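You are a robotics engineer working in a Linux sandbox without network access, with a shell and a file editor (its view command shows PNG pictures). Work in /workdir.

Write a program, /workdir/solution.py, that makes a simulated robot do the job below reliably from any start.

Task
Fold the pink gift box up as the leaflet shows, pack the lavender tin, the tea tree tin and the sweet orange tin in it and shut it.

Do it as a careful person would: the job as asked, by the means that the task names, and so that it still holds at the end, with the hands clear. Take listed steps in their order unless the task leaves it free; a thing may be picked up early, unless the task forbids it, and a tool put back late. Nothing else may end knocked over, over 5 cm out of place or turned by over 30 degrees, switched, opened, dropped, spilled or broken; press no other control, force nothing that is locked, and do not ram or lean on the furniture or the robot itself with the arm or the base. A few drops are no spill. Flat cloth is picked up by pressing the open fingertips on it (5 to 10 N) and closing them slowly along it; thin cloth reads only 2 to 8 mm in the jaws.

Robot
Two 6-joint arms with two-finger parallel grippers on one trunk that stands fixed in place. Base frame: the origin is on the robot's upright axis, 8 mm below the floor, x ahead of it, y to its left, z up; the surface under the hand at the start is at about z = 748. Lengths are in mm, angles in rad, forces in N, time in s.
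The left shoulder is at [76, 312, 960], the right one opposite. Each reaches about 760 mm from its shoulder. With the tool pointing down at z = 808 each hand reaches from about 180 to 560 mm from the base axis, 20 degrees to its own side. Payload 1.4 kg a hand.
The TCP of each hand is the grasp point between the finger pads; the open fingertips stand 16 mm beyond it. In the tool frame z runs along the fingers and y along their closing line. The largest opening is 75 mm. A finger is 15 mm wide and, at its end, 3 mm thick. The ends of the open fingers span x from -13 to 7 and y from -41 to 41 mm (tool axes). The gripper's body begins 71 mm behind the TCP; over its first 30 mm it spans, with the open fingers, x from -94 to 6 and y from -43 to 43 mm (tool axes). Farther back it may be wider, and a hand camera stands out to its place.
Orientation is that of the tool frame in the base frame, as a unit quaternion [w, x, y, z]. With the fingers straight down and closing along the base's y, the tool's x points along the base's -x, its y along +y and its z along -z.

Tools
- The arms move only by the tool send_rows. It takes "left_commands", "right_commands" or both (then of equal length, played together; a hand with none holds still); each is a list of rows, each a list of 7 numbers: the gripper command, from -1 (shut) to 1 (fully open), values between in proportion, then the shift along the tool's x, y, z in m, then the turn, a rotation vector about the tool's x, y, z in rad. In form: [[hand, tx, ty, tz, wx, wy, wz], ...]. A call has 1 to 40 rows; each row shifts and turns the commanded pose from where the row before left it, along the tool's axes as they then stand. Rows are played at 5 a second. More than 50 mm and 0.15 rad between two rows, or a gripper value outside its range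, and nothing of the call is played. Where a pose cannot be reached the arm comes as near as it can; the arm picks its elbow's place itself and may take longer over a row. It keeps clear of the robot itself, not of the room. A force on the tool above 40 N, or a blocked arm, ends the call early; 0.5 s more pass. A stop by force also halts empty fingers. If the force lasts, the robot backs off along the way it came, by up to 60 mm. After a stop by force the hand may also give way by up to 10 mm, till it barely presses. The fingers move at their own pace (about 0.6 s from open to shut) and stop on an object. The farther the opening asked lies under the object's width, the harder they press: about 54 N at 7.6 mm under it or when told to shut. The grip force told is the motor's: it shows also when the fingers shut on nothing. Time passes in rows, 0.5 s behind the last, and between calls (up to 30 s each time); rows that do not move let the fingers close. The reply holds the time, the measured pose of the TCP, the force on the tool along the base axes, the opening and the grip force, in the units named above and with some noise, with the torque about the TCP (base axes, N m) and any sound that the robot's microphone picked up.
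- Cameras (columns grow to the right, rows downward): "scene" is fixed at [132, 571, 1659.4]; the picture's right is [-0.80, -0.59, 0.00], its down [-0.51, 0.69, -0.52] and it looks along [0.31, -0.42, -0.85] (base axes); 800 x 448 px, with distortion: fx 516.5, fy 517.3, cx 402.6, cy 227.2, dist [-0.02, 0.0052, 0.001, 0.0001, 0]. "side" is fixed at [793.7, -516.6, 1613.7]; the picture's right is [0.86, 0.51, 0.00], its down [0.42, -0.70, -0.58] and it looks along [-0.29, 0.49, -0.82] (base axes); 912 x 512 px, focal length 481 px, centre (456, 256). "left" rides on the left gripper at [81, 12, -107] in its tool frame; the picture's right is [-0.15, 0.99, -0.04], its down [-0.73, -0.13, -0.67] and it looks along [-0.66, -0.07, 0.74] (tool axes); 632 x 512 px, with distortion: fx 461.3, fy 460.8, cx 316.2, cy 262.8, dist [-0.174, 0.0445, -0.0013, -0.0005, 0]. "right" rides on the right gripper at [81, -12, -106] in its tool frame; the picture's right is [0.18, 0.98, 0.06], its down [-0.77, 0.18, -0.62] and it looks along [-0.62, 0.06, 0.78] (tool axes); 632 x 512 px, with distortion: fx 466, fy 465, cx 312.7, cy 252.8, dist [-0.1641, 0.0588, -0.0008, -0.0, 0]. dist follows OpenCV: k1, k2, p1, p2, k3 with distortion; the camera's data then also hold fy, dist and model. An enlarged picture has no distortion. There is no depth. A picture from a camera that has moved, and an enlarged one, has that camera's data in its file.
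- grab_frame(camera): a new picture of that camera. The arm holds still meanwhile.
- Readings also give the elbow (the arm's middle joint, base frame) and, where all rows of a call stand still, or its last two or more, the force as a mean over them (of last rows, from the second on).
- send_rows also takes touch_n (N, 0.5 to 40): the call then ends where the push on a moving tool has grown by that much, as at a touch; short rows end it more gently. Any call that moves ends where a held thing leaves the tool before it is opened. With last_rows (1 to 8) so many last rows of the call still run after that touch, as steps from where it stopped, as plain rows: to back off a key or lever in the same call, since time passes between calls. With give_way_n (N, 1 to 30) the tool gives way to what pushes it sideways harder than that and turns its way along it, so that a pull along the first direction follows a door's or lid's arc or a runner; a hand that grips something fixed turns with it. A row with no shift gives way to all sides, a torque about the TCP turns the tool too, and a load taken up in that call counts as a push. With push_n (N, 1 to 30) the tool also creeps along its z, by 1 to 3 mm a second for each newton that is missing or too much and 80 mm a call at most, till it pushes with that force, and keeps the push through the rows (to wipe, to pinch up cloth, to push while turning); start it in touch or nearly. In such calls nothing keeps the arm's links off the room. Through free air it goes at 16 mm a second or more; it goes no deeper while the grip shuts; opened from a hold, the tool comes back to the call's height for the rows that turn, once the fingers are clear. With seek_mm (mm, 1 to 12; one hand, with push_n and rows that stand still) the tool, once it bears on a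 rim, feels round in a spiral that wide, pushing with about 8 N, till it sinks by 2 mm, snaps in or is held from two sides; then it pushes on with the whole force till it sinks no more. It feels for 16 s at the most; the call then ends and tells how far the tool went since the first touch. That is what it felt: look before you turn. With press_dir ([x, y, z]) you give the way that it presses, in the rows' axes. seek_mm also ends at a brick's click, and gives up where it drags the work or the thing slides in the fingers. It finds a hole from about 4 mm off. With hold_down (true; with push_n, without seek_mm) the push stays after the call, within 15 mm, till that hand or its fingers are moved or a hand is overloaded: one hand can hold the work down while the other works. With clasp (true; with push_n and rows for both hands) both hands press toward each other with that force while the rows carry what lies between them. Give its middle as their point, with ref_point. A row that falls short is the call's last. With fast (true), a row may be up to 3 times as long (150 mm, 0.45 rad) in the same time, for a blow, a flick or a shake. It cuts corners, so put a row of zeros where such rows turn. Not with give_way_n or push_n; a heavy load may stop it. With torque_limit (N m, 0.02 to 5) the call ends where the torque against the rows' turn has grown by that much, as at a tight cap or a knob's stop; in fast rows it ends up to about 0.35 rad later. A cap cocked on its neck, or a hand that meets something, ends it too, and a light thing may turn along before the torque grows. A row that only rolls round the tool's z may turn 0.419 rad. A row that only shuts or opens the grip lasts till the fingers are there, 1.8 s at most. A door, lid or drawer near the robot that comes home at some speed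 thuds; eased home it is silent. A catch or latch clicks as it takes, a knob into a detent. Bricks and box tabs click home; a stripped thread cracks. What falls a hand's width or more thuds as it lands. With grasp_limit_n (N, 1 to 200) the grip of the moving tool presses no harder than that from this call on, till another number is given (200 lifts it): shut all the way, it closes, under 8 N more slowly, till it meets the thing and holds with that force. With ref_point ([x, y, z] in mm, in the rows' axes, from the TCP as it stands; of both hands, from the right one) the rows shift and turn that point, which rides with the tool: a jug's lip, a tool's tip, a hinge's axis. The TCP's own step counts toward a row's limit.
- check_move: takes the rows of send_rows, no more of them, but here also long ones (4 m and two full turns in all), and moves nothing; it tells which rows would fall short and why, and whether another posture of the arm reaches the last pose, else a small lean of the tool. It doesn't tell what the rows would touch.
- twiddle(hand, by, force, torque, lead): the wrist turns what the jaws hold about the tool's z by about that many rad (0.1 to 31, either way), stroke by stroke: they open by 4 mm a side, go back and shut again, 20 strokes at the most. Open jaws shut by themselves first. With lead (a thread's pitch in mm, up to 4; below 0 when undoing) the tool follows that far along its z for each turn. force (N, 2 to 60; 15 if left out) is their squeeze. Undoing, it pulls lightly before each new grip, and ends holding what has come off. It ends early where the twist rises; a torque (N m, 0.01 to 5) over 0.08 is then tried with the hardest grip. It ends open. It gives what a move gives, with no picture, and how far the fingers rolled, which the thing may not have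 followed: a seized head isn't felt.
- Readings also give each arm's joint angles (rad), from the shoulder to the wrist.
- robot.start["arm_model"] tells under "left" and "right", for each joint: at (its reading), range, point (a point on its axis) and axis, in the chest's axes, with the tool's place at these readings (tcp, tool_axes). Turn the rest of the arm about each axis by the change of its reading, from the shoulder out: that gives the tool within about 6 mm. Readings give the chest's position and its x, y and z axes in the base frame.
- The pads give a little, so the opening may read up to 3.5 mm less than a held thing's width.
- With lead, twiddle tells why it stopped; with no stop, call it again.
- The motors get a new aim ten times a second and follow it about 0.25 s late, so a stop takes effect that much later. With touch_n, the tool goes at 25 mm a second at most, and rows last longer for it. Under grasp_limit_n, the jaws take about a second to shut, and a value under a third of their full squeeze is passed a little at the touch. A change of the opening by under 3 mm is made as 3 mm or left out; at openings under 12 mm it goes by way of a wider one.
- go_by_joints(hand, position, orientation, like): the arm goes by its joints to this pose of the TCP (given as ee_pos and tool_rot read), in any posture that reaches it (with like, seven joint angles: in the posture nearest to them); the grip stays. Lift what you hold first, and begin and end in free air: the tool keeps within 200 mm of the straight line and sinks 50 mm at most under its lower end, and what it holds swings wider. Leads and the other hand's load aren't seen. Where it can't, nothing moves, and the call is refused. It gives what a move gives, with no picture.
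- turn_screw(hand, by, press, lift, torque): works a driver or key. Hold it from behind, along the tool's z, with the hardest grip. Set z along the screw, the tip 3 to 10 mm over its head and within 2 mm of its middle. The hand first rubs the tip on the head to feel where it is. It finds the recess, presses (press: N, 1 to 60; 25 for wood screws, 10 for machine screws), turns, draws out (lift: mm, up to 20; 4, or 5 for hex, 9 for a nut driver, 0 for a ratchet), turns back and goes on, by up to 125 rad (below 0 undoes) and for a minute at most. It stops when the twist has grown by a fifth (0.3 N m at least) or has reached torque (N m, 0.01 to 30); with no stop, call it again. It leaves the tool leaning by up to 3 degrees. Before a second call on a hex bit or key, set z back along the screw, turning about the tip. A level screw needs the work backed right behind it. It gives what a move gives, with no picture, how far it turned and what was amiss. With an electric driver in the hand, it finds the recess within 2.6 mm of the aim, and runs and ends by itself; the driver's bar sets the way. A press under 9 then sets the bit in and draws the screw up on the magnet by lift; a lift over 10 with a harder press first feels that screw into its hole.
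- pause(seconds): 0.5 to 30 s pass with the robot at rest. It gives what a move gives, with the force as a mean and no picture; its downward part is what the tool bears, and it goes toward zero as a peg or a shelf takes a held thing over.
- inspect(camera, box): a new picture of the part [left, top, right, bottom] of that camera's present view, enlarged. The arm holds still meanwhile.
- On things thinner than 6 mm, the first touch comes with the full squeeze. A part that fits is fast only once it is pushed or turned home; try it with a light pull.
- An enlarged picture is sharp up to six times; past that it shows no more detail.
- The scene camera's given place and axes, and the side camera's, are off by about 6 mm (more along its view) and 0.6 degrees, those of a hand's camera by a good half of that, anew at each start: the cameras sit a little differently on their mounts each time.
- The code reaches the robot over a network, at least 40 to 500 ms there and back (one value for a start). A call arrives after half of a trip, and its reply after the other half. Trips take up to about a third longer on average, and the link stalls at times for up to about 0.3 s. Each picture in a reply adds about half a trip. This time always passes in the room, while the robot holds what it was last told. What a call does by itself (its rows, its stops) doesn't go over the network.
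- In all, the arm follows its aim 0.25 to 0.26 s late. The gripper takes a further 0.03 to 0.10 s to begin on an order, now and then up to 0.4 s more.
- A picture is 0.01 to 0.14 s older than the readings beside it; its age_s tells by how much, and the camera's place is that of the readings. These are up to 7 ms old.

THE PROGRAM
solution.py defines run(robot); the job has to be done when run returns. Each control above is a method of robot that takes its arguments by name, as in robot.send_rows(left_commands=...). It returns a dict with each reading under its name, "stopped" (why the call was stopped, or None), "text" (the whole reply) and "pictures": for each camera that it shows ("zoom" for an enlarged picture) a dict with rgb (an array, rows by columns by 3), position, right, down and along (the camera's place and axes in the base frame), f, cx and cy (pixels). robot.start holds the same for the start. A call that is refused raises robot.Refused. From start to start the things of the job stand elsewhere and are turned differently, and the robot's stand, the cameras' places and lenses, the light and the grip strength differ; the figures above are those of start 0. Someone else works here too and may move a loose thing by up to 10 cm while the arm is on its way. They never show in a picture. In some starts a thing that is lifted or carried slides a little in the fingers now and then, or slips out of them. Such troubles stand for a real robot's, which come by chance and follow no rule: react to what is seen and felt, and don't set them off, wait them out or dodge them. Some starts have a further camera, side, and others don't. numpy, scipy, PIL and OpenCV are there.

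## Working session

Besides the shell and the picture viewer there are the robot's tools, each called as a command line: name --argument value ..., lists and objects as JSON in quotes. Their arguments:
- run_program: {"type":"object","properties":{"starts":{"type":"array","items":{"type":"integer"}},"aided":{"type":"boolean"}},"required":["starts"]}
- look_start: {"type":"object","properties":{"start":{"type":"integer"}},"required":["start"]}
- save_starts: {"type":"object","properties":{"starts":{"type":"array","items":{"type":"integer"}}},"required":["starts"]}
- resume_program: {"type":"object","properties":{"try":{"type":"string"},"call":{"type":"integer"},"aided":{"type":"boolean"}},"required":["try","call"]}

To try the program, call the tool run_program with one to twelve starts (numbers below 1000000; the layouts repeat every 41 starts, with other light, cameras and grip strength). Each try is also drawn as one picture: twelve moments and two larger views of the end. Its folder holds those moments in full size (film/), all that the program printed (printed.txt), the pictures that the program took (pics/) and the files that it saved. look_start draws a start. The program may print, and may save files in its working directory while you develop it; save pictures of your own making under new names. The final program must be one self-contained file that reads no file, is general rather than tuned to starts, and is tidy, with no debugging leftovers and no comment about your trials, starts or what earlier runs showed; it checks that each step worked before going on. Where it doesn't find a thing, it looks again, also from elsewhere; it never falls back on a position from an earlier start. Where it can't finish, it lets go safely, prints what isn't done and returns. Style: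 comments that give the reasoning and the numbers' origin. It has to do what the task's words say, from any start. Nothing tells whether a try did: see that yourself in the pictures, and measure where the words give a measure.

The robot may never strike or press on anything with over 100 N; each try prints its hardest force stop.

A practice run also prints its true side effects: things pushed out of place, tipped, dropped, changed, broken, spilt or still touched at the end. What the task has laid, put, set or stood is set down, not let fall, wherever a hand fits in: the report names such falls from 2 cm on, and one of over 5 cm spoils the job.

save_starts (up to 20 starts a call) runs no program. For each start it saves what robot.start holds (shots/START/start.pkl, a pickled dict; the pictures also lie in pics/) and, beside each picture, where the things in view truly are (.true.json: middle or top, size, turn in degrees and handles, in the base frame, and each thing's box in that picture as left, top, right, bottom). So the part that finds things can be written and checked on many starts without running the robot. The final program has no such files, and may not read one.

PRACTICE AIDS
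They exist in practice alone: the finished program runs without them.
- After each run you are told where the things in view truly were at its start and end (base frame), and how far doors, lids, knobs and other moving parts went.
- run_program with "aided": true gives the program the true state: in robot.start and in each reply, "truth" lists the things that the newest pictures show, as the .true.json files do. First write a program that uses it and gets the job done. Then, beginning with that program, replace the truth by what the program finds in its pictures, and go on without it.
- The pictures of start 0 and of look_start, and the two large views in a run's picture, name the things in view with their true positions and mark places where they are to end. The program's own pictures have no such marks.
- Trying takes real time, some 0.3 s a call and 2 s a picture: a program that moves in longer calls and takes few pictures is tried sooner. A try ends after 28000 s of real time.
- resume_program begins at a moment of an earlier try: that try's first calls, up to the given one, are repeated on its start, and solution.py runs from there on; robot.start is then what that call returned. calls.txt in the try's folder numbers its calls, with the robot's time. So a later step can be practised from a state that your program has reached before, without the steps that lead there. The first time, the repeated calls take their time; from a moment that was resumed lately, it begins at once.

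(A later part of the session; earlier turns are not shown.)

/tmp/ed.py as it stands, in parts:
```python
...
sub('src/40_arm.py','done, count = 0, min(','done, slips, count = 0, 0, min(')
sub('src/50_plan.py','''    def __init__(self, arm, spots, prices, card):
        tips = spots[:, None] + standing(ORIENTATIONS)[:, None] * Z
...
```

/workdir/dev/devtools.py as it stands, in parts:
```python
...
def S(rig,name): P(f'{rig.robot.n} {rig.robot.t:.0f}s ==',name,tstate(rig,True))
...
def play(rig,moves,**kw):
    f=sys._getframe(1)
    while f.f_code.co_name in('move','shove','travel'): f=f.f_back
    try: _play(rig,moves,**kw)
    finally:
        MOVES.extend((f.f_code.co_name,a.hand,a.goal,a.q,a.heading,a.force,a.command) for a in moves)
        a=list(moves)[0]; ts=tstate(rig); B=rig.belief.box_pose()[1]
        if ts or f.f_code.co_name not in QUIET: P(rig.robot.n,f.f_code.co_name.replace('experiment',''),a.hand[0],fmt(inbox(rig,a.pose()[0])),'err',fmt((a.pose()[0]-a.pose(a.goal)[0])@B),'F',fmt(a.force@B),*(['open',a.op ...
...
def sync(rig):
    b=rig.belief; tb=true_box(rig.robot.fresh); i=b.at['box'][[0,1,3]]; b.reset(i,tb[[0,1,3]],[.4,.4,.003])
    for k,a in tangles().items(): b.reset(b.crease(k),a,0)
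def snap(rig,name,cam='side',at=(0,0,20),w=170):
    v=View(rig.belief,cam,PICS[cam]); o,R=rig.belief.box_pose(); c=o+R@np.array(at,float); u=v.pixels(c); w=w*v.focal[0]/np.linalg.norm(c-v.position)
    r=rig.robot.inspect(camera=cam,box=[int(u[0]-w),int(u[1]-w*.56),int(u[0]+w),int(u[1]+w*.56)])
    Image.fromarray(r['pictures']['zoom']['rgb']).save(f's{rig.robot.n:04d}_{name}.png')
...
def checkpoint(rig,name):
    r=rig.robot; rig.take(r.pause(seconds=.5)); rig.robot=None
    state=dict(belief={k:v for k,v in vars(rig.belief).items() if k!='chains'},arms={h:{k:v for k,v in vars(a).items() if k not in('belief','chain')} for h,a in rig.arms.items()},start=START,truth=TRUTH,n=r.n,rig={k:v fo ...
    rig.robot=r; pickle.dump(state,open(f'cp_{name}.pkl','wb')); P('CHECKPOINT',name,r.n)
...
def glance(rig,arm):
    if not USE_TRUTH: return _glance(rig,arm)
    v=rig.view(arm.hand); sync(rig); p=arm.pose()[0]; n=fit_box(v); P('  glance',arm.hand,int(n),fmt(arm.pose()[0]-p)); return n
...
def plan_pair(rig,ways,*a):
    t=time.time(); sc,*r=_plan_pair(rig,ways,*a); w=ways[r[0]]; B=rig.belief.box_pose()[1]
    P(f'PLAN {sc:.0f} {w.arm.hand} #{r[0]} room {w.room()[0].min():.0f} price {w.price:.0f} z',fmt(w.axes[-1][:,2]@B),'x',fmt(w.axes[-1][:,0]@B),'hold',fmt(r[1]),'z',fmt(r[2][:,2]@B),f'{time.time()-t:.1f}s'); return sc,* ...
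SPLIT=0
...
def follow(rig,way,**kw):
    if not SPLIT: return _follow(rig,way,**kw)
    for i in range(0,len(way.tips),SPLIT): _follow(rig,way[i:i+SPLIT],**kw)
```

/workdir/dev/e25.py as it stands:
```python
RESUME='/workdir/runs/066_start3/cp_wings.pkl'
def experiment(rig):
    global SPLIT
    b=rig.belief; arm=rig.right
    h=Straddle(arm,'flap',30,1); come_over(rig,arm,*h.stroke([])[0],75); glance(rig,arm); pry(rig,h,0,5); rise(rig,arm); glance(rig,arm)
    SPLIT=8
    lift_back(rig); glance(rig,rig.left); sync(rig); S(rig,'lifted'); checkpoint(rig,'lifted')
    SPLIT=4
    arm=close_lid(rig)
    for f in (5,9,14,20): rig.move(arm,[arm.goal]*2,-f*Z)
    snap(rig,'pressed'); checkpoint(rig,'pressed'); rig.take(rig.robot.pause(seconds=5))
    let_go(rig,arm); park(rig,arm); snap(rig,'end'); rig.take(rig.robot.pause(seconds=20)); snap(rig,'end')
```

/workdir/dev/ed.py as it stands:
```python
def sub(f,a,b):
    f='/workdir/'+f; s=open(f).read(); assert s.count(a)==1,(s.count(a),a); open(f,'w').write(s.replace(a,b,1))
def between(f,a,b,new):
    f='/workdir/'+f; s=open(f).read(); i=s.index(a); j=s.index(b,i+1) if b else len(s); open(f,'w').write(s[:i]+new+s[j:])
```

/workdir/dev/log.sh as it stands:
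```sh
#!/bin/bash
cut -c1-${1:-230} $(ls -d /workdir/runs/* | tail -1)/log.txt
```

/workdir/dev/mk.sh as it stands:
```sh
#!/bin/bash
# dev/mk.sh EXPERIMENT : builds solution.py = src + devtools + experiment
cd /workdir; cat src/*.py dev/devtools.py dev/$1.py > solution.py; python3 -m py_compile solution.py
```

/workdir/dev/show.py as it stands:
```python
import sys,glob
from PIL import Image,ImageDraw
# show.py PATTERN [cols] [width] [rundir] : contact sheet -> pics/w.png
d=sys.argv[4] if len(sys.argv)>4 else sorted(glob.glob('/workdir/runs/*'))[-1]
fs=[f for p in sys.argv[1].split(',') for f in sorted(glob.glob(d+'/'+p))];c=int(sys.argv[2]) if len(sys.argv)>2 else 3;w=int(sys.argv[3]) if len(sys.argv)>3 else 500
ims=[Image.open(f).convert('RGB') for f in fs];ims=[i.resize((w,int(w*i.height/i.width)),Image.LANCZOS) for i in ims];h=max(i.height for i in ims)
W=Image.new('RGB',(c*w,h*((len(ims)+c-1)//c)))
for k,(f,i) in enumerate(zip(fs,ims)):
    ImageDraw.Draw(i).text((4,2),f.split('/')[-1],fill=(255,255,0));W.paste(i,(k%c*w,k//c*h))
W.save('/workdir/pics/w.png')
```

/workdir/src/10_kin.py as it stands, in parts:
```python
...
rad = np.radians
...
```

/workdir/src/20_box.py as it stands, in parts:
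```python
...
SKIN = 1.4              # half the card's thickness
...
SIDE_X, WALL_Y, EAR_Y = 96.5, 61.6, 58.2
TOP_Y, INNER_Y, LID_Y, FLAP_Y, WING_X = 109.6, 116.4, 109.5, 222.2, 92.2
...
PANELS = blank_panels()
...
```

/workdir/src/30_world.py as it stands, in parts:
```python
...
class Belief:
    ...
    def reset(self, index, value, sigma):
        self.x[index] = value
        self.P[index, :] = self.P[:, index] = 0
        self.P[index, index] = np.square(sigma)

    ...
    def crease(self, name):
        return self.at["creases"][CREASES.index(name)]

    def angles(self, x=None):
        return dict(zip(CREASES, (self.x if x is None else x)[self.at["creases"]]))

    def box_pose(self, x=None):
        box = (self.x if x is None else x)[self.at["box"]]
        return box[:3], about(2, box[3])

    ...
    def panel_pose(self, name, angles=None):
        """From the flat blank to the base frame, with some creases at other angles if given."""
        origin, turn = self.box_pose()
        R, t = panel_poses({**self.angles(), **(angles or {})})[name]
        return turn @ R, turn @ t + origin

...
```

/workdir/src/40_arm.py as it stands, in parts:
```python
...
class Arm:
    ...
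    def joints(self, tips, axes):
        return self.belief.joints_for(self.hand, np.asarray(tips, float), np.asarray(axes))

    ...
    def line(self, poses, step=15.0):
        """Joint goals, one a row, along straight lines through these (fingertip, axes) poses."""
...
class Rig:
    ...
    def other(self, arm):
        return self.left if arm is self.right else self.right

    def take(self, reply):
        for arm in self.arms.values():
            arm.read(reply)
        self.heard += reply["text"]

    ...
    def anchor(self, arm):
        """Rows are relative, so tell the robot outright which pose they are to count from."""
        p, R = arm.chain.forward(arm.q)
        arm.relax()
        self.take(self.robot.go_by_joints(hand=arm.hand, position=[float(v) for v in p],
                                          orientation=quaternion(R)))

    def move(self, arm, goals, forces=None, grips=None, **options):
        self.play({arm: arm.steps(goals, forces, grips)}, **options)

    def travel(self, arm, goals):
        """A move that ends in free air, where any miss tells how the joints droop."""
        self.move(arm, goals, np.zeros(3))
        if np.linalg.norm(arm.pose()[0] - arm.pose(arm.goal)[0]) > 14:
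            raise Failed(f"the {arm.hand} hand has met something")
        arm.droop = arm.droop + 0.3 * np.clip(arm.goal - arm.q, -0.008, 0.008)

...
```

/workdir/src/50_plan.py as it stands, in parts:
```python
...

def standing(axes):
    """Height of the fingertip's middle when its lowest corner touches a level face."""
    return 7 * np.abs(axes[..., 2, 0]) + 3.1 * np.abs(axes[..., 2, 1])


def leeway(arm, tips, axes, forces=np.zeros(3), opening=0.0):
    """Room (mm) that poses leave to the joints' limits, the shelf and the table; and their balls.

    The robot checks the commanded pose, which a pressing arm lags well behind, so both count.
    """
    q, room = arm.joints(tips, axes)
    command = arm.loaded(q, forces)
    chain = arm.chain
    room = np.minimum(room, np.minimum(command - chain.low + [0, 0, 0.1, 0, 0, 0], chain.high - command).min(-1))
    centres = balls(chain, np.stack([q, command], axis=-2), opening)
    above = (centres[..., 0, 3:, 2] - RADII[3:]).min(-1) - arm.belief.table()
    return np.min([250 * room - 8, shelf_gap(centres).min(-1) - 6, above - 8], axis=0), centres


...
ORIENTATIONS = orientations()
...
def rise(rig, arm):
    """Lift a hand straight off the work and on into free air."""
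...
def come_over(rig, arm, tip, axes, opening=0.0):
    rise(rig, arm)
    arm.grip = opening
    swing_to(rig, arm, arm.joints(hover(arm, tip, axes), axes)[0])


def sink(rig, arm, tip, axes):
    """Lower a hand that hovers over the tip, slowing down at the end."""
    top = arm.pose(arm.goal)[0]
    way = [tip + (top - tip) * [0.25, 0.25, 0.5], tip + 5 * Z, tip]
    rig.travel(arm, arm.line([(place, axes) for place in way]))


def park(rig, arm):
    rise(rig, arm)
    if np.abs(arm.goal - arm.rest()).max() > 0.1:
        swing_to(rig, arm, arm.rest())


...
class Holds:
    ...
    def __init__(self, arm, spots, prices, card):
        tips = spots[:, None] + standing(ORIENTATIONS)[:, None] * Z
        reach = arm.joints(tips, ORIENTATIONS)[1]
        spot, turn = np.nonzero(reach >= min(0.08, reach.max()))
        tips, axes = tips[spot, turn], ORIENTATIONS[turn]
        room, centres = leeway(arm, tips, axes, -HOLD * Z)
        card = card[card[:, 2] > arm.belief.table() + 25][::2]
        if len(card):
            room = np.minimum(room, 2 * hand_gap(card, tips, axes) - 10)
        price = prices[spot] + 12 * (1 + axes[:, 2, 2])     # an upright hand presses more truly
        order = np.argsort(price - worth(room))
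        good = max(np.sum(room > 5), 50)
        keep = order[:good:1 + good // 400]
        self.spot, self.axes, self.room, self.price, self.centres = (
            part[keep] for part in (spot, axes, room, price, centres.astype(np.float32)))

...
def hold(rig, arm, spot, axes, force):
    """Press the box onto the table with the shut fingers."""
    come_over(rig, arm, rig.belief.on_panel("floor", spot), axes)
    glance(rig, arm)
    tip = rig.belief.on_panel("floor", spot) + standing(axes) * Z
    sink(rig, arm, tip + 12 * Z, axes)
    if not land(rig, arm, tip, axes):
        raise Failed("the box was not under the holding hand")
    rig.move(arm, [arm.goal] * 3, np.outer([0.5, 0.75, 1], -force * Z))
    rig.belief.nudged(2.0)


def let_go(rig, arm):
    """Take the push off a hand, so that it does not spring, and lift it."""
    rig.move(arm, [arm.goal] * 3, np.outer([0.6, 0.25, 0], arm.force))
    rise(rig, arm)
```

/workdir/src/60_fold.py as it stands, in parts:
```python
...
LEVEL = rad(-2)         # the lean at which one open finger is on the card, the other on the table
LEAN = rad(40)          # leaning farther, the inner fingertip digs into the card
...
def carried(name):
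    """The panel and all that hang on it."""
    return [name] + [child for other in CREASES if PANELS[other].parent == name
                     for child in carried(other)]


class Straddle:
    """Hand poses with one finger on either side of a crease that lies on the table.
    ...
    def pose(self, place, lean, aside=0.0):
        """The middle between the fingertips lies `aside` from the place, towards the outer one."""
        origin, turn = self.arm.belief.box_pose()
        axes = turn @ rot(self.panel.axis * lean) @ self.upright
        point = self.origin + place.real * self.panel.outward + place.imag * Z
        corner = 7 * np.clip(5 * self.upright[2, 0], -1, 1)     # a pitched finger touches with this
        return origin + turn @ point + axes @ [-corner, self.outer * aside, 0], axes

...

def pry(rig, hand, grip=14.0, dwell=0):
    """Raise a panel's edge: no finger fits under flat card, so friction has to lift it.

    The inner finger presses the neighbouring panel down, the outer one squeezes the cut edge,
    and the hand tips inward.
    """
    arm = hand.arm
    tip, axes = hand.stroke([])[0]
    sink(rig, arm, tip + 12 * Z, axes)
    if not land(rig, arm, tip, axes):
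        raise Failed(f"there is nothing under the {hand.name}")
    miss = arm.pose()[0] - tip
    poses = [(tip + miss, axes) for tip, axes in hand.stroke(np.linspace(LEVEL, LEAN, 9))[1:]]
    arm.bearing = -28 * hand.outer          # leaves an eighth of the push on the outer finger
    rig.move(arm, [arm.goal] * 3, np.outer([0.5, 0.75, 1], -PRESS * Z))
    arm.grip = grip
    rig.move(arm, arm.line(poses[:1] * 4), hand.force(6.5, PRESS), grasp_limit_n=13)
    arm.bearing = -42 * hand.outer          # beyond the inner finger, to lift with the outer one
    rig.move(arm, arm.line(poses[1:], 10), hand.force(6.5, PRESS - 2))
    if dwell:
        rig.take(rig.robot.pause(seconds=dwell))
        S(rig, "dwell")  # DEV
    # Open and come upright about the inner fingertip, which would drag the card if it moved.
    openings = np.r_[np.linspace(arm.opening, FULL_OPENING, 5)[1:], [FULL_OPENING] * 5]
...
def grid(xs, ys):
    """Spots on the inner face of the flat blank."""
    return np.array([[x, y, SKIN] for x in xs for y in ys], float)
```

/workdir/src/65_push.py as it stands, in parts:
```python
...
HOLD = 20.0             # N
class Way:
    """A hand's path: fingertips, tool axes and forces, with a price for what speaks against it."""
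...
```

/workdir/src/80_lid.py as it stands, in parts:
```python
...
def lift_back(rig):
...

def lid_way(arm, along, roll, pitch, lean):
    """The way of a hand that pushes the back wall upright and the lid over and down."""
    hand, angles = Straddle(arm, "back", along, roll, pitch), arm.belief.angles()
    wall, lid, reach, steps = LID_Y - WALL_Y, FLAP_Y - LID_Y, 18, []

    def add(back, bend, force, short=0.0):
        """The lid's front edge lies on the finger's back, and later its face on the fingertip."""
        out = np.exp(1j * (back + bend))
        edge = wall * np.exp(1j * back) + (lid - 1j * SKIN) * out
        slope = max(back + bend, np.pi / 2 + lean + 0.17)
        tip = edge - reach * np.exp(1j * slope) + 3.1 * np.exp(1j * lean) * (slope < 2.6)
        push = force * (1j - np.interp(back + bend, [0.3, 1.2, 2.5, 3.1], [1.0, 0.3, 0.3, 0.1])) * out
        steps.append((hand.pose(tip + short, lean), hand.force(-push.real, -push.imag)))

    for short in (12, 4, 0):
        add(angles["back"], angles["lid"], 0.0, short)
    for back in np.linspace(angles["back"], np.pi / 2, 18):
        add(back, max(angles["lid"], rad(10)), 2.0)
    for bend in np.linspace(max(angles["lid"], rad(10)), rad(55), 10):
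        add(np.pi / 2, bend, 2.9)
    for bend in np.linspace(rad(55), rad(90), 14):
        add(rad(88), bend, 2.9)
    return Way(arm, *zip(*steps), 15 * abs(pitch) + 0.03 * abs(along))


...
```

```bash
cd /workdir
python3 - <<'E'
import sys; sys.path.insert(0,'dev')
from ed import *
between('dev/e25.py',"    h=Straddle","    SPLIT=8","")
sub('dev/e25.py','SPLIT=8','SPLIT=0')
E
dev/mk.sh e25
```

```text
(no output)
```

resume_program --try "066_start3" --call 728 --aided true

```text
start 3: the program ran to its end; ended at 951 s after 105 calls; force stops 0; side effects: none; picture: runs/068_start3/film.png
truly, at the start (base frame, mm): pink gift box middle [377.0, -166.0, 751.0], turned 171.0 degrees; lavender tin middle [368.0, 188.0, 763.0], turned 4.0 degrees; pink gift box inside top [376.0, -168.0, 752.0], turned 171.0 degrees; tea tree tin middle [371.0, 263.0, 763.0], turned -170.0 degrees; sweet orange tin middle [359.0, 119.0, 763.0], turned 153.0 degrees; tin tray middle [370.0, 193.0, 755.0], turned -16.0 degrees; pink gift box right side middle [258.0, -147.0, 751.0], turned to 0.0 degrees (shut 90.0, open 0.0); pink gift box right front ear middle [272.0, -61.0, 751.0], turned to -0.0 degrees (shut 90.0, open 0.0); pink gift box front wall middle [390.0, -81.0, 751.0], turned to -0.0 degrees (shut 90.0, open 0.0); pink gift box wall top middle [395.0, -54.0, 751.0], turned to -0.0 degrees (shut 90.0, open 0.0); pink gift box inner wall middle [399.0, -28.0, 751.0], turned to -0.0 degrees (shut 90.0, open 0.0); pink gift box right back ear middle [244.0, -231.0, 751.0], turned to 0.0 degrees (shut 90.0, open 0.0); pink gift box back wall middle [363.0, -251.0, 751.0], turned to -0.0 degrees (shut 90.0, open 0.0); pink gift box left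 side middle [496.0, -185.0, 751.0], turned to 0.0 degrees (shut 90.0, open 0.0); pink gift box left front ear middle [510.0, -99.0, 751.0], turned to -0.0 degrees (shut 90.0, open 0.0); pink gift box right lid wing middle [241.0, -315.0, 751.0], turned to 0.0 degrees (shut 90.0, open 0.0)
truly, at the end (base frame, mm): pink gift box middle [374.0, -63.0, 751.0], turned 174.0 degrees; lavender tin middle [368.0, 188.0, 763.0], turned 4.0 degrees; pink gift box inside top [373.0, -64.0, 752.0], turned 174.0 degrees; tea tree tin middle [371.0, 263.0, 763.0], turned -170.0 degrees; sweet orange tin middle [359.0, 119.0, 763.0], turned 153.0 degrees; pink gift box lid flap middle [367.0, -134.0, 899.0], turned to 95.3 degrees (shut 90.0, open 0.0); pink gift box lid middle [365.0, -154.0, 845.0], turned to 39.7 degrees (shut 90.0, open 0.0); pink gift box right lid wing middle [273.0, -128.0, 847.0], turned to 85.3 degrees (shut 90.0, open 0.0); tin tray middle [370.0, 193.0, 755.0], turned -16.0 degrees; pink gift box left lid wing middle [458.0, -146.0, 847.0], turned to 88.7 degrees (shut 90.0, open 0.0); pink gift box back wall middle [366.0, -139.0, 770.0], turned to 50.5 degrees (shut 90.0, open 0.0); pink gift box right back ear middle [299.0, -115.0, 775.0], turned to 88.1 degrees (shut 90.0, open 0.0); pink gift box left back ear middle [437.0, -129.0, 775.0], turned to 86.8 degrees (shut 90.0, open 0.0); pink gift box right side middle [278.0, -53.0, 775.0], turned to 90.1 degrees (shut 90.0, open 0.0); pink gift box left side middle [470.0, -72.0, 775.0], turned to 89.7 degrees (shut 90.0, open 0.0); purple washcloth middle [665.0, -346.0, 777.0], its own corners [[676.0, -340.0, 760.0], [764.0, -330.0, 768.0], [774.0, -310.0, 776.0], [570.0, -265.0, 777.0]],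 25% lying open
truly, parts that move: pink gift box right side turns from 90 (shut) to 0 (open) degrees: 0 at the start, 0 to 90.2 on the way, 90.1 at the end; pink gift box right front ear turns from 90 (shut) to 0 (open) degrees: -0 at the start, -0 to -0 on the way, -0 at the end; pink gift box front wall turns from 90 (shut) to 0 (open) degrees: -0 at the start, -0 to 90.6 on the way, 89.4 at the end; pink gift box wall top turns from 90 (shut) to 0 (open) degrees: -0 at the start, -0 to 94.8 on the way, 94.8 at the end; pink gift box inner wall turns from 90 (shut) to 0 (open) degrees: -0 at the start, -0 to 99.8 on the way, 84.3 at the end; pink gift box right back ear turns from 90 (shut) to 0 (open) degrees: 0 at the start, 0 to 88.7 on the way, 88.1 at the end; pink gift box back wall turns from 90 (shut) to 0 (open) degrees: -0 at the start, -0 to 90.6 on the way, 50.5 at the end; pink gift box left side turns from 90 (shut) to 0 (open) degrees: 0 at the start, 0 to 90.1 on the way, 89.7 at the end
```

```bash
cd /workdir && dev/log.sh 170 | sed 's/s+=90 s-=90 fe+=90 fe-=90//' | grep -v glance | tail -n 24; python3 dev/show.py 's*.png' 2 600
```

```text
PLAN 22 right #85 room 57 price 0 z 0.0,-0.3,-0.9 x 1.0,0.0,0.0 hold 0.0,-57,50 z -0.2,0.6,-0.8 0.2s
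782 follow r 1.3,210,39 err 1.3,-2.8,4.7 F 0.0,-2.5,1.1 box=[363, -121, 751],173,t0 front=91 top=82 inner=97 back=19 lid=1
784 follow r 0.4,187,81 err 0.4,-1.7,2.0 F -0.0,-2.3,0.6 box=[363, -122, 751],173,t0 front=90 back=32 lid=7
786 follow r 0.1,150,116 err 0.1,-1.5,2.1 F -0.0,-2.2,0.3 front=91 back=48 lid=11
788 follow r -0.5,102,137 err -0.6,-3.5,2.2 F 0.0,-2.1,-0.1 front=90 back=67
790 follow r -3.0,58,141 err -3.0,-2.4,-0.2 F 0.0,-1.9,-0.8 back=85 lid=10
792 follow r -3.3,32,135 err -3.3,-1.7,-1.0 F 0.0,-2.4,-1.8 front=91 back=90 lid=18
794 follow r -3.4,6.5,119 err -3.4,1.7,-0.9 F -0.0,-1.7,-2.5 top=83 inner=96 lid=37
796 follow r -3.7,-11,100 err -3.7,0.9,-2.2 F -0.0,-1.0,-2.9 front=90 lid=54 be-=90 w+=88
799 close_lid l 2.8,-56,52 err 1.7,1.5,-0.3 F 0.0,0.0,0.0 
801 close_lid l 2.3,-117,76 err 1.2,1.1,-0.9 F 0.0,0.0,0.0 box=[363, -121, 751],173,t0 front=89
807 follow r -3.3,-15,90 err -3.3,3.7,-4.5 F -0.0,-0.8,-2.9 lid=61
809 follow r -3.0,-21,80 err -3.0,4.9,1.3 F -0.0,-0.4,-2.9 box=[363, -120, 751],173,t0 lid=68
811 follow r -2.8,-22,79 err -2.9,8.8,18 F -0.0,-0.0,-2.9 
813 follow r -2.9,-22,79 err -3.0,9.4,26 F 0.0,0.2,-2.9 back=91
815  r -3.0,-22,79 err -3.0,9.7,26 F 0.0,0.0,-5.0 
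817  r -3.3,-22,79 err -3.3,9.3,26 F 0.0,0.0,-9.0 top=84 inner=95 back=90 lid=69
819  r -0.4,-21,75 err -0.5,10,22 F 0.0,0.0,-14 top=87 inner=92
821  r -0.4,-21,75 err -0.4,10,22 F 0.0,0.0,-20 top=91 inner=88
CHECKPOINT pressed 823
826 let_go r -4.8,-34,77 err -4.8,-2.7,25 F 0.0,0.0,0.0 box=[366, -107, 751],174,t0 top=95 inner=84 s-=90
828 rise r -2.0,-31,115 err -2.0,-0.2,1.1 F 0.0,0.0,0.0 box=[369, -68, 751],173,t0 back=75 lid=53 be+=89 be-=89 w+=86
830 swing_to r 22,270,231 err -0.5,-1.7,1.3 F 0.0,0.0,0.0 box=[374, -63, 751],174,t0 back=50 lid=40 be+=88 be-=87 w+=85
833 951s == end box=[374, -63, 751],174,t0 front=89 top=95 inner=84 back=50 lid=40 flap=95  be+=88 be-=87 w+=85 w-=89
```

View /workdir/pics/w.png

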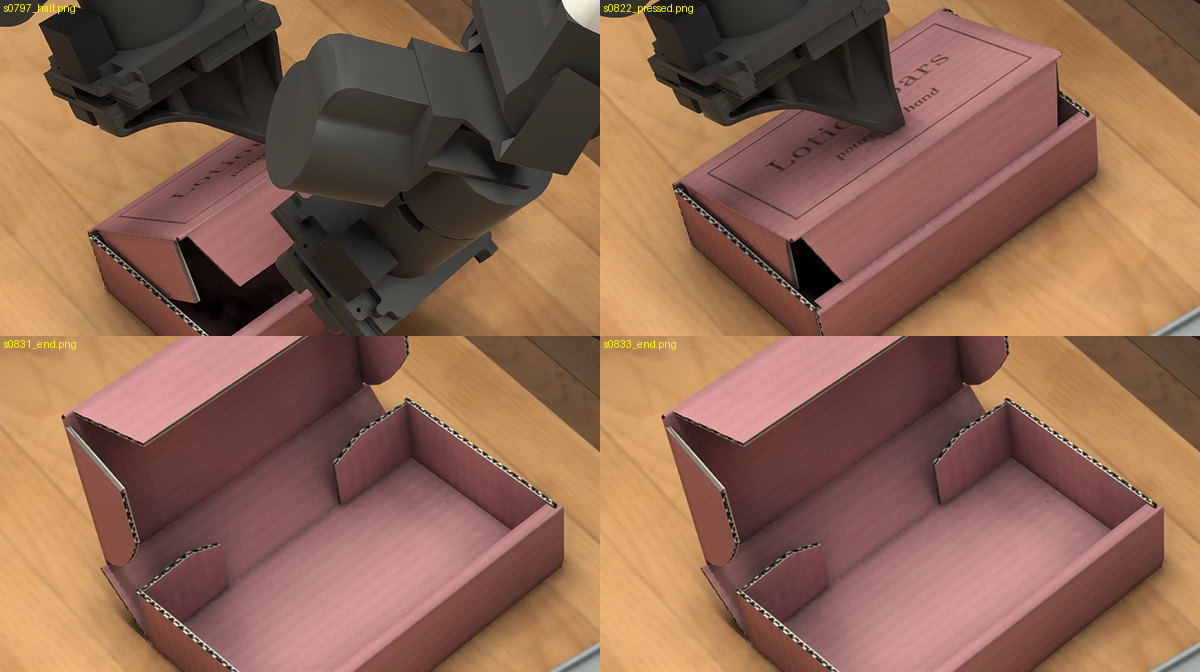

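```bash
cd /workdir
python3 - <<'E'
import sys; sys.path.insert(0,'dev')
from ed import *
sub('src/60_fold.py','def pry(rig, hand, grip=14.0, dwell=0):','def pry(rig, hand, angle, dwell=0):')
sub('src/60_fold.py','arm.grip = grip','arm.grip = min(hand.heel * np.sin(angle) / np.sin(angle - LEAN + LEVEL), 38)')
between('src/80_lid.py','def lid_way',None,'''def lid_way(arm, along, roll, pitch, lean, stages):
    """The way of a hand that pushes the back wall upright and the lid over and down.

    Each stage gives the back wall's angle, the lid's, and the share of the push that is due.
    """
    hand, wall, lid, steps = Straddle(arm, "back", along, roll, pitch), LID_Y - WALL_Y, FLAP_Y - LID_Y, []
    for back, bend, share in stages:
        # The lid's front edge lies on the finger's back at first, later its face on the fingertip.
        out, lever = np.exp(1j * (back + bend)), np.interp(back + bend, [1.3, 1.9], [lid - 18, 58])
        edge = wall * np.exp(1j * back) + (lid - 1j * SKIN) * out
        slope = max(back + bend, np.pi / 2 + lean + 0.17)
        corner = 3.1 * np.clip(5 * np.sin(slope - lean), -1, 1)
        tip = edge - (lid - lever) * np.exp(1j * slope) + corner * np.exp(1j * lean) - 12 * min(share, 0)
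        push = (max(share, 0) * PANELS["lid"].moment / (lever + np.interp(bend, [0.2, 0.4], [wall, 0]))
                * (1j - np.interp(back + bend, [0.3, 1.2, 2.5, 3.1], [1.0, 0.4, 0.4, 0])) * out)
        steps.append((hand.pose(tip, lean), hand.force(-push.real, -push.imag)))
    return Way(arm, *zip(*steps), 15 * abs(pitch) + 0.03 * abs(along))


def tuck_way(arm, along, axes, stages):
    """The way of a fingertip that pushes the flap in; stages give the lid's angle, the flap's and the push."""
    belief, steps = arm.belief, []
    for lid, flap, force in stages:
        R, t = belief.panel_pose("flap", dict(back=rad(89), lid=lid, flap=flap))
        lever = np.interp(lid, rad([65, 72]), [31, 25])
        corner = np.abs(R[:, 2] @ axes[:, :2]) @ [7, 3.1]
        steps.append(((R @ [along, FLAP_Y + lever, -SKIN - corner] + t, axes), force * R[:, 2]))
    return Way(arm, *zip(*steps))


def follow_both(rig, *ways):
    rig.play({way.arm: way.arm.steps(way.arm.joints(way.tips, way.axes)[0], way.forces) for way in ways})


def close_lid(rig):
    belief = rig.belief
    back, lid, flap = (belief.angles()[name] for name in ("back", "lid", "flap"))
    bent = max(lid, rad(10))
    over = ([(back, lid, share) for share in (-1, -0.3, 0)]
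            + [(angle, bent, 1) for angle in np.linspace(back, np.pi / 2, 18)]
            + [(np.pi / 2, angle, 1) for angle in np.linspace(bent, rad(55), 10)])
    choices = list(itertools.product(rig.arms.values(), (-30, 0, 30), (1, -1), rad([-30, -15, 0, 15, 30]),
                                     rad([-35, -20])))
    ways = [lid_way(*choice, over[::3]) for choice in choices]
    card = np.concatenate([belief.card(carried("lid"), dict(back=np.pi / 2, lid=rad(a))) for a in (0, 20, 40, 55)])
    spots = grid((-50, -25, 0, 25, 50), [4.5 - WALL_Y]) + (TOP_Y - WALL_Y + 1) * Z
    score, number, spot, axes = plan_pair(rig, ways, spots, 0.1 * np.abs(spots[:, 0]), card)
    arm, choice = ways[number].arm, choices[number]
    holder = rig.other(arm)
    park(rig, arm)
    hold(rig, holder, spot, axes, HOLD)
    come_over(rig, arm, ways[number].tips[0], ways[number].axes[0])
    glance(rig, arm)
    way = lid_way(*choice, over)
    sink(rig, arm, way.tips[0], way.axes[0])
    follow(rig, way, counter=1.5)
    rig.move(holder, [holder.goal] * 3, np.outer([0.6, 0.25, 0], holder.force))
    tip, outward = holder.pose(holder.goal)[0], -belief.box_pose()[1] @ Y
    rig.travel(holder, holder.line([(tip + 6 * Z + 5 * outward, axes), (tip + 12 * Z + 35 * outward, axes)]))
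    follow(rig, lid_way(*choice, [(np.pi / 2, rad(a), 1) for a in (58, 61, 63)]), counter=0.0)
    snap(rig, 'half', at=(0, 0, 60)); checkpoint(rig, 'half')  # DEV
    way = tuck_way(holder, spot[0], axes, [(rad(64), flap - 0.25, 0)])
    rig.travel(holder, holder.line([(way.tips[0], axes)]))
    stages = ([(rad(64), angle, np.interp(angle, [flap - 0.05, flap + 0.05, rad(104)], [0, 3, 6]))
               for angle in np.linspace(flap - 0.1, rad(106), 10)]
              + [(rad(angle), rad(106), 7) for angle in (66, 68, 70, 72, 73)]
              + [(rad(74), rad(100), 3), (rad(75), rad(92), 0), (rad(76), rad(60), 0)])
    for i in range(0, len(stages), 2):
      follow_both(rig, tuck_way(holder, spot[0], axes, stages[i:i+2]),
                lid_way(*choice, [(np.pi / 2, angle, np.interp(angle, rad([64, 72]), [1, 1.8])) for angle, _, _ in stages[i:i+2]]))
    snap(rig, 'tucked', at=(0, 0, 60))  # DEV
    follow(rig, lid_way(*choice, [(rad(88), rad(a), 2.2) for a in range(78, 95, 2)]), counter=0.0)
    return arm
''')
E
cat >> dev/devtools.py <<'E'
def rebase(rig):
    rig.take(rig.robot.pause(seconds=.5))
    for a in rig.arms.values(): rig.anchor(a); a.grip=min(a.opening,75)
E
cat > dev/e26.py <<'E'
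RESUME='/workdir/runs/066_start3/cp_wings.pkl'
def experiment(rig):
    global SPLIT
    b=rig.belief; arm=rig.right; rig.robot.n=703; rebase(rig); glance(rig,arm); QUIET.add('pry')
    h=Straddle(arm,'flap',30,1); pry(rig,h,rad(121),4); rise(rig,arm); glance(rig,arm)
    lift_back(rig); glance(rig,rig.left); sync(rig); S(rig,'lifted'); checkpoint(rig,'lifted')
    SPLIT=8
    arm=close_lid(rig)
    for f in (14,20): rig.move(arm,[arm.goal]*2,-f*Z)
    snap(rig,'pressed'); checkpoint(rig,'pressed'); rig.take(rig.robot.pause(seconds=5)); park(rig,rig.left)
    let_go(rig,arm); park(rig,arm); snap(rig,'end'); S(rig,'');rig.take(rig.robot.pause(seconds=30)); snap(rig,'end')
E
dev/mk.sh e26
```

```text
(no output)
```

resume_program --try "066_start3" --call 703 --aided true

```text
start 3: the program ran to its end; ended at 884 s after 71 calls; force stops 1, the hardest at 94 N; side effects: none; picture: runs/069_start3/film.png
truly, at the start (base frame, mm): pink gift box middle [377.0, -166.0, 751.0], turned 171.0 degrees; lavender tin middle [368.0, 188.0, 763.0], turned 4.0 degrees; pink gift box inside top [376.0, -168.0, 752.0], turned 171.0 degrees; tea tree tin middle [371.0, 263.0, 763.0], turned -170.0 degrees; sweet orange tin middle [359.0, 119.0, 763.0], turned 153.0 degrees; tin tray middle [370.0, 193.0, 755.0], turned -16.0 degrees; pink gift box right side middle [258.0, -147.0, 751.0], turned to 0.0 degrees (shut 90.0, open 0.0); pink gift box right front ear middle [272.0, -61.0, 751.0], turned to -0.0 degrees (shut 90.0, open 0.0); pink gift box front wall middle [390.0, -81.0, 751.0], turned to -0.0 degrees (shut 90.0, open 0.0); pink gift box wall top middle [395.0, -54.0, 751.0], turned to -0.0 degrees (shut 90.0, open 0.0); pink gift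 box inner wall middle [399.0, -28.0, 751.0], turned to -0.0 degrees (shut 90.0, open 0.0); pink gift box right back ear middle [244.0, -231.0, 751.0], turned to 0.0 degrees (shut 90.0, open 0.0); pink gift box back wall middle [363.0, -251.0, 751.0], turned to -0.0 degrees (shut 90.0, open 0.0); pink gift box left side middle [496.0, -185.0, 751.0], turned to 0.0 degrees (shut 90.0, open 0.0); pink gift box left front ear middle [510.0, -99.0, 751.0], turned to -0.0 degrees (shut 90.0, open 0.0); pink gift box right lid wing middle [241.0, -315.0, 751.0], turned to 0.0 degrees (shut 90.0, open 0.0)
truly, at the end (base frame, mm): pink gift box middle [363.0, -124.0, 751.0], turned 173.0 degrees; lavender tin middle [368.0, 188.0, 763.0], turned 4.0 degrees; pink gift box inside top [362.0, -126.0, 752.0], turned 173.0 degrees; tea tree tin middle [371.0, 263.0, 763.0], turned -170.0 degrees; sweet orange tin middle [359.0, 119.0, 763.0], turned 153.0 degrees; pink gift box front wall middle [370.0, -63.0, 775.0], turned to 89.5 degrees (shut 90.0, open 0.0); pink gift box inner wall middle [369.0, -70.0, 777.0], turned to 99.7 degrees (shut 90.0, open 0.0); pink gift box wall top middle [370.0, -66.0, 800.0], turned to 79.3 degrees (shut 90.0, open 0.0); pink gift box right front ear middle [303.0, -58.0, 775.0], turned to 89.6 degrees (shut 90.0, open 0.0); pink gift box right side middle [267.0, -113.0, 775.0], turned to 90.1 degrees (shut 90.0, open 0.0); pink gift box left side middle [459.0, -136.0, 775.0], turned to 89.4 degrees (shut 90.0, open 0.0); pink gift box right back ear middle [287.0, -175.0, 775.0], turned to 87.3 degrees (shut 90.0, open 0.0); pink gift box left back ear middle [425.0, -193.0, 775.0], turned to 83.6 degrees (shut 90.0, open 0.0); pink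 gift box back wall middle [353.0, -209.0, 757.0], turned to 14.6 degrees (shut 90.0, open 0.0); pink gift box lid flap middle [337.0, -342.0, 811.0], turned to 69.9 degrees (shut 90.0, open 0.0); tin tray middle [370.0, 193.0, 755.0], turned -16.0 degrees
truly, parts that move: pink gift box right side turns from 90 (shut) to 0 (open) degrees: 0 at the start, 0 to 90.2 on the way, 90.1 at the end; pink gift box right front ear turns from 90 (shut) to 0 (open) degrees: -0 at the start, -0 to 89.6 on the way, 89.6 at the end; pink gift box front wall turns from 90 (shut) to 0 (open) degrees: -0 at the start, -0 to 89.6 on the way, 89.5 at the end; pink gift box wall top turns from 90 (shut) to 0 (open) degrees: -0 at the start, -0 to 80.5 on the way, 79.3 at the end; pink gift box inner wall turns from 90 (shut) to 0 (open) degrees: -0 at the start, -0 to 100.7 on the way, 99.7 at the end; pink gift box right back ear turns from 90 (shut) to 0 (open) degrees: 0 at the start, 0 to 87.8 on the way, 87.3 at the end; pink gift box back wall turns from 90 (shut) to 0 (open) degrees: -0 at the start, -0.4 to 31.4 on the way, 14.6 at the end; pink gift box left side turns from 90 (shut) to 0 (open) degrees: 0 at the start, 0 to 90.1 on the way, 89.4 at the end
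```

```bash
cd /workdir && dev/log.sh 170 | sed 's/s+=90 s-=90 fe+=90 fe-=90//' | grep -v glance | tail -n 44; python3 dev/show.py 's*.png' 3 500
```

```text
709 sink r 29,227,9.5 err -0.6,3.4,-2.6 F 0.0,0.0,0.0 box=[363, -121, 751],173,t0 front=90 top=79 inner=100 flap=33  be+=87 be-=83 w+=85 w-=89
717 pry r 29,222,1.8 err -0.7,-2.2,0.8 F 0.0,-6.5,-24 open 61.9 0.8 box=[363, -123, 751],173,t0 flap=41
719 pry r 31,204,15 err 1.7,4.5,4.2 F 0.0,-6.5,-22 open 30.8 0.0 flap=122
720 827s == dwell box=[363, -123, 751],173,t0 front=90 top=79 inner=100 flap=122  be+=87 be-=83 w+=85 w-=89
722 pry r 32,229,9.5 err 0.7,-0.0,-0.8 F 0.0,0.0,0.0 flap=70
PLAN 36 right #32 room 52 price 0 z -0.0,0.5,-0.9 x 1.0,0.0,0.0 hold 28,15,1.4 z 0.0,0.5,-0.9 0.3s
747 shut r -29,229,20 err 1.0,-1.0,-2.5 F 0.0,0.0,0.0 open 2.3 50.5 flap=69
751 follow r -30,202,94 err -0.3,-1.8,2.3 F 0.0,0.0,1.5 open 2.7 22.2 back=24 lid=4 flap=70 be-=84
753 lift_back r -31,202,92 err -1.3,-1.3,1.1 F 0.0,0.0,0.0 open 30.4 0.0 back=15 lid=0
757 swing_to r 22,273,231 err -0.9,0.0,1.4 F 0.0,0.0,0.0 open 30.4 0.0 s-=89
762 870s == lifted box=[363, -123, 751],173,t0 front=90 top=79 inner=100 back=15 flap=70 s+=90 s-=89 fe+=90 fe-=90 be+=87 be-=84 w+=85 w-=89
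CHECKPOINT lifted 763
PLAN 32 right #85 room 60 price 0 z -0.0,-0.3,-0.9 x 1.0,0.0,0.0 hold 0.0,-57,50 z 0.1,0.8,-0.6 0.2s
   !! 774 ['stopped in row 3 (left hand): the force on the tool passed its limit at 94 N (the readings are from after the stop); the commanded pose is now the measured on
774 hold l 3.6,-75,9.2 err 0.7,0.8,-0.0 F 0.0,0.0,0.0 box=[363, -124, 751],173,t0
5, in experiment
    arm=close_lid(rig)
  File "solution.py", line 1372, in close_lid
    hold(rig, holder, spot, axes, HOLD)
    ~~~~^^^^^^^^^^^^^^^^^^^^^^^^^^^^^^^
  File "solution.py", line 949, in hold
    rig.move(arm, [arm.goal] * 3, np.outer([0.5, 0.75, 1], -force * Z))
    ~~~~~~~~^^^^^^^^^^^^^^^^^^^^^^^^^^^^^^^^^^^^^^^^^^^^^^^^^^^^^^^^^^^
  File "solution.py", line 723, in move
    self.play({arm: arm.steps(goals, forces, grips)}, **options)
    ~~~~~~~~~^^^^^^^^^^^^^^^^^^^^^^^^^^^^^^^^^^^^^^^^^^^^^^^^^^^
  File "solution.py", line 1444, in play
    try: _play(rig,moves,**kw)
         ~~~~~^^^^^^^^^^^^^^^^
  File "solution.py", line 711, in play
    raise Failed(reply["stopped"] or "an arm fell short")
<run_path>.Failed: stopped in row 3 (left hand): the force on the tool passed its limit at 94 N (the readings are from after the stop); the commanded pose is now the meas

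774 884s == end box=[363, -124, 751],173,t0 front=90 top=79 inner=100 back=15 flap=70 s+=90 s-=89 fe+=90 fe-=90 be+=87 be-=84 w+=85 w-=89Traceback (most recent call last):
  File "/workdir/dev/show.py", line 6, in <module>
    ims=[Image.open(f).convert('RGB') for f in fs];ims=[i.resize((w,int(w*i.height/i.width)),Image.LANCZOS) for i in ims];h=max(i.height for i in ims)
                                                                                                                            ~~~^^^^^^^^^^^^^^^^^^^^^^^
ValueError: max() iterable argument is empty
```

```bash
cd /workdir
python3 - <<'E'
import sys; sys.path.insert(0,'dev')
from ed import *
between('src/50_plan.py','def standing','def leeway','''def standing(axes):
    """From the shut fingertips' lowest corner to their middle."""
    return (axes @ (np.clip(5 * axes[..., 2, :], -1, 1) * [7, 3.1, 0])[..., None])[..., 0]


''')
sub('src/50_plan.py','standing(ORIENTATIONS)[:, None] * Z','standing(ORIENTATIONS)')
sub('src/50_plan.py','standing(axes) * Z','standing(axes)')
sub('src/80_lid.py','hold(rig, holder, spot, axes, HOLD)','hold(rig, holder, spot, axes, 11)')
sub('src/80_lid.py','[4.5 - WALL_Y]','[3.6 - WALL_Y]')
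sub('src/80_lid.py','counter=1.5','counter=1.0')
sub('src/80_lid.py','(0, 20, 40, 55)','(0, 20, 35, 50)')
sub('src/80_lid.py','np.linspace(bent, rad(55), 10)','np.linspace(bent, rad(50), 10)')
sub('src/80_lid.py','(58, 61, 63)','(53, 56, 59, 61, 63)')
sub('src/80_lid.py','''def close_lid(rig):
    belief = rig.belief
    back, lid, flap = (belief.angles()[name] for name in ("back", "lid", "flap"))
    bent = max(lid, rad(10))
    over = ([(back, lid, share) for share in (-1, -0.3, 0)]
            + [(angle, bent, 1) for angle in np.linspace(back, np.pi / 2, 18)]
            + [(np.pi / 2, angle, 1) for angle in np.linspace(bent, rad(50), 10)])
''','''def up_and_over(belief, last):
    """Stages that take the lid from where it rests to this angle on the upright back wall."""
    back, lid = belief.angles()["back"], belief.angles()["lid"]
    bent = max(lid, rad(10))
    return ([(back, lid, share) for share in (-1, -0.3, 0)]
            + [(angle, bent, min(0.5 + angle - back, 1)) for angle in np.arange(back, np.pi / 2, 0.07)]
            + [(np.pi / 2, angle, 1) for angle in np.r_[bent:last:0.07, max(bent, last)]])


def raise_back(rig):
    belief = rig.belief
    stages = up_and_over(belief, 0)
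    stages += stages[-1:] * 12 + [(rad(a), rad(6), (a - 46) / 80) for a in range(88, 30, -4)]
    choices = list(itertools.product(rig.arms.values(), (-30, 0, 30), (1, -1), rad([-30, -15, 0, 15, 30]),
                                     rad([-35, -20])))
    ways = [lid_way(*choice, stages[::4]) for choice in choices]
    card = np.r_[belief.card(), belief.card(carried("lid"), dict(back=np.pi / 2, lid=rad(15)))]
    spots = grid((-55, -28, 0, 28, 55), (-20, -5))
    score, number, spot, axes = plan_pair(rig, ways, spots, 0.05 * np.abs(spots[:, 0]), card)
    arm = ways[number].arm
    park(rig, arm)
    hold(rig, rig.other(arm), spot, axes, 16)
    come_over(rig, arm, ways[number].tips[0], ways[number].axes[0])
    glance(rig, arm)
    way = lid_way(*choices[number], stages)
    sink(rig, arm, way.tips[0], way.axes[0])
    follow(rig, way)
    belief.reset([belief.crease("back"), belief.crease("lid")], rad([50, 0]), rad(5))
    park(rig, arm)
    let_go(rig, rig.other(arm))


def close_lid(rig):
    belief = rig.belief
    flap, over = belief.angles()["flap"], up_and_over(belief, rad(50))
''')
E
cat > dev/e26.py <<'E'
RESUME='/workdir/runs/069_start3/cp_lifted.pkl'
def experiment(rig):
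    global SPLIT
    b=rig.belief; arm=rig.right
    raise_back(rig); glance(rig,rig.left); sync(rig); S(rig,'raised'); checkpoint(rig,'raised')
    SPLIT=6
    arm=close_lid(rig)
    for f in (14,20): rig.move(arm,[arm.goal]*2,-f*Z)
    snap(rig,'pressed'); checkpoint(rig,'pressed'); rig.take(rig.robot.pause(seconds=5)); park(rig,rig.left)
    let_go(rig,arm); park(rig,arm); snap(rig,'end'); S(rig,'');rig.take(rig.robot.pause(seconds=30)); snap(rig,'end')
E
dev/mk.sh e26
```

```text
(no output)
```

resume_program --try "069_start3" --call 763 --aided true

```text
start 3: the program ran to its end; ended at 1005 s after 109 calls; force stops 0; side effects: none; picture: runs/070_start3/film.png
truly, at the start (base frame, mm): pink gift box middle [377.0, -166.0, 751.0], turned 171.0 degrees; lavender tin middle [368.0, 188.0, 763.0], turned 4.0 degrees; pink gift box inside top [376.0, -168.0, 752.0], turned 171.0 degrees; tea tree tin middle [371.0, 263.0, 763.0], turned -170.0 degrees; sweet orange tin middle [359.0, 119.0, 763.0], turned 153.0 degrees; tin tray middle [370.0, 193.0, 755.0], turned -16.0 degrees; pink gift box right side middle [258.0, -147.0, 751.0], turned to 0.0 degrees (shut 90.0, open 0.0); pink gift box right front ear middle [272.0, -61.0, 751.0], turned to -0.0 degrees (shut 90.0, open 0.0); pink gift box front wall middle [390.0, -81.0, 751.0], turned to -0.0 degrees (shut 90.0, open 0.0); pink gift box wall top middle [395.0, -54.0, 751.0], turned to -0.0 degrees (shut 90.0, open 0.0); pink gift box inner wall middle [399.0, -28.0, 751.0], turned to -0.0 degrees (shut 90.0, open 0.0); pink gift box right back ear middle [244.0, -231.0, 751.0], turned to 0.0 degrees (shut 90.0, open 0.0); pink gift box back wall middle [363.0, -251.0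, 751.0], turned to -0.0 degrees (shut 90.0, open 0.0); pink gift box left side middle [496.0, -185.0, 751.0], turned to 0.0 degrees (shut 90.0, open 0.0); pink gift box left front ear middle [510.0, -99.0, 751.0], turned to -0.0 degrees (shut 90.0, open 0.0); pink gift box right lid wing middle [241.0, -315.0, 751.0], turned to 0.0 degrees (shut 90.0, open 0.0)
truly, at the end (base frame, mm): pink gift box middle [367.0, -79.0, 751.0], turned 174.0 degrees; lavender tin middle [368.0, 188.0, 763.0], turned 4.0 degrees; pink gift box inside top [367.0, -81.0, 752.0], turned 174.0 degrees; tea tree tin middle [371.0, 263.0, 763.0], turned -170.0 degrees; sweet orange tin middle [359.0, 119.0, 763.0], turned 153.0 degrees; pink gift box lid flap middle [362.0, -129.0, 912.0], turned to 31.4 degrees (shut 90.0, open 0.0); pink gift box lid middle [359.0, -156.0, 844.0], turned to 52.1 degrees (shut 90.0, open 0.0); pink gift box right lid wing middle [268.0, -129.0, 842.0], turned to 85.3 degrees (shut 90.0, open 0.0); tin tray middle [370.0, 193.0, 755.0], turned -16.0 degrees; pink gift box left lid wing middle [452.0, -148.0, 842.0], turned to 88.5 degrees (shut 90.0, open 0.0); pink gift box back wall middle [359.0, -155.0, 770.0], turned to 51.8 degrees (shut 90.0, open 0.0); pink gift box right back ear middle [292.0, -130.0, 775.0], turned to 88.1 degrees (shut 90.0, open 0.0); pink gift box left back ear middle [430.0, -146.0, 775.0], turned to 86.6 degrees (shut 90.0, open 0.0); pink gift box right side middle [271.0, -69.0, 775.0], turned to 90.1 degrees (shut 90.0, open 0.0); pink gift box left side middle [463.0, -89.0, 775.0], turned to 89.4 degrees (shut 90.0, open 0.0); pink gift box wall top middle [373.0, -21.0, 800.0], turned to 79.3 degrees (shut 90.0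, open 0.0)
truly, parts that move: pink gift box right side turns from 90 (shut) to 0 (open) degrees: 0 at the start, 0 to 90.2 on the way, 90.1 at the end; pink gift box right front ear turns from 90 (shut) to 0 (open) degrees: -0 at the start, -0 to 90 on the way, 89.6 at the end; pink gift box front wall turns from 90 (shut) to 0 (open) degrees: -0 at the start, -0 to 90.5 on the way, 89.5 at the end; pink gift box wall top turns from 90 (shut) to 0 (open) degrees: -0 at the start, -0 to 79.3 on the way, 79.3 at the end; pink gift box inner wall turns from 90 (shut) to 0 (open) degrees: -0 at the start, -0 to 99.8 on the way, 99.7 at the end; pink gift box right back ear turns from 90 (shut) to 0 (open) degrees: 0 at the start, 0 to 90.5 on the way, 88.1 at the end; pink gift box back wall turns from 90 (shut) to 0 (open) degrees: -0 at the start, -0 to 90.6 on the way, 51.8 at the end; pink gift box left side turns from 90 (shut) to 0 (open) degrees: 0 at the start, 0 to 90.1 on the way, 89.4 at the end
```

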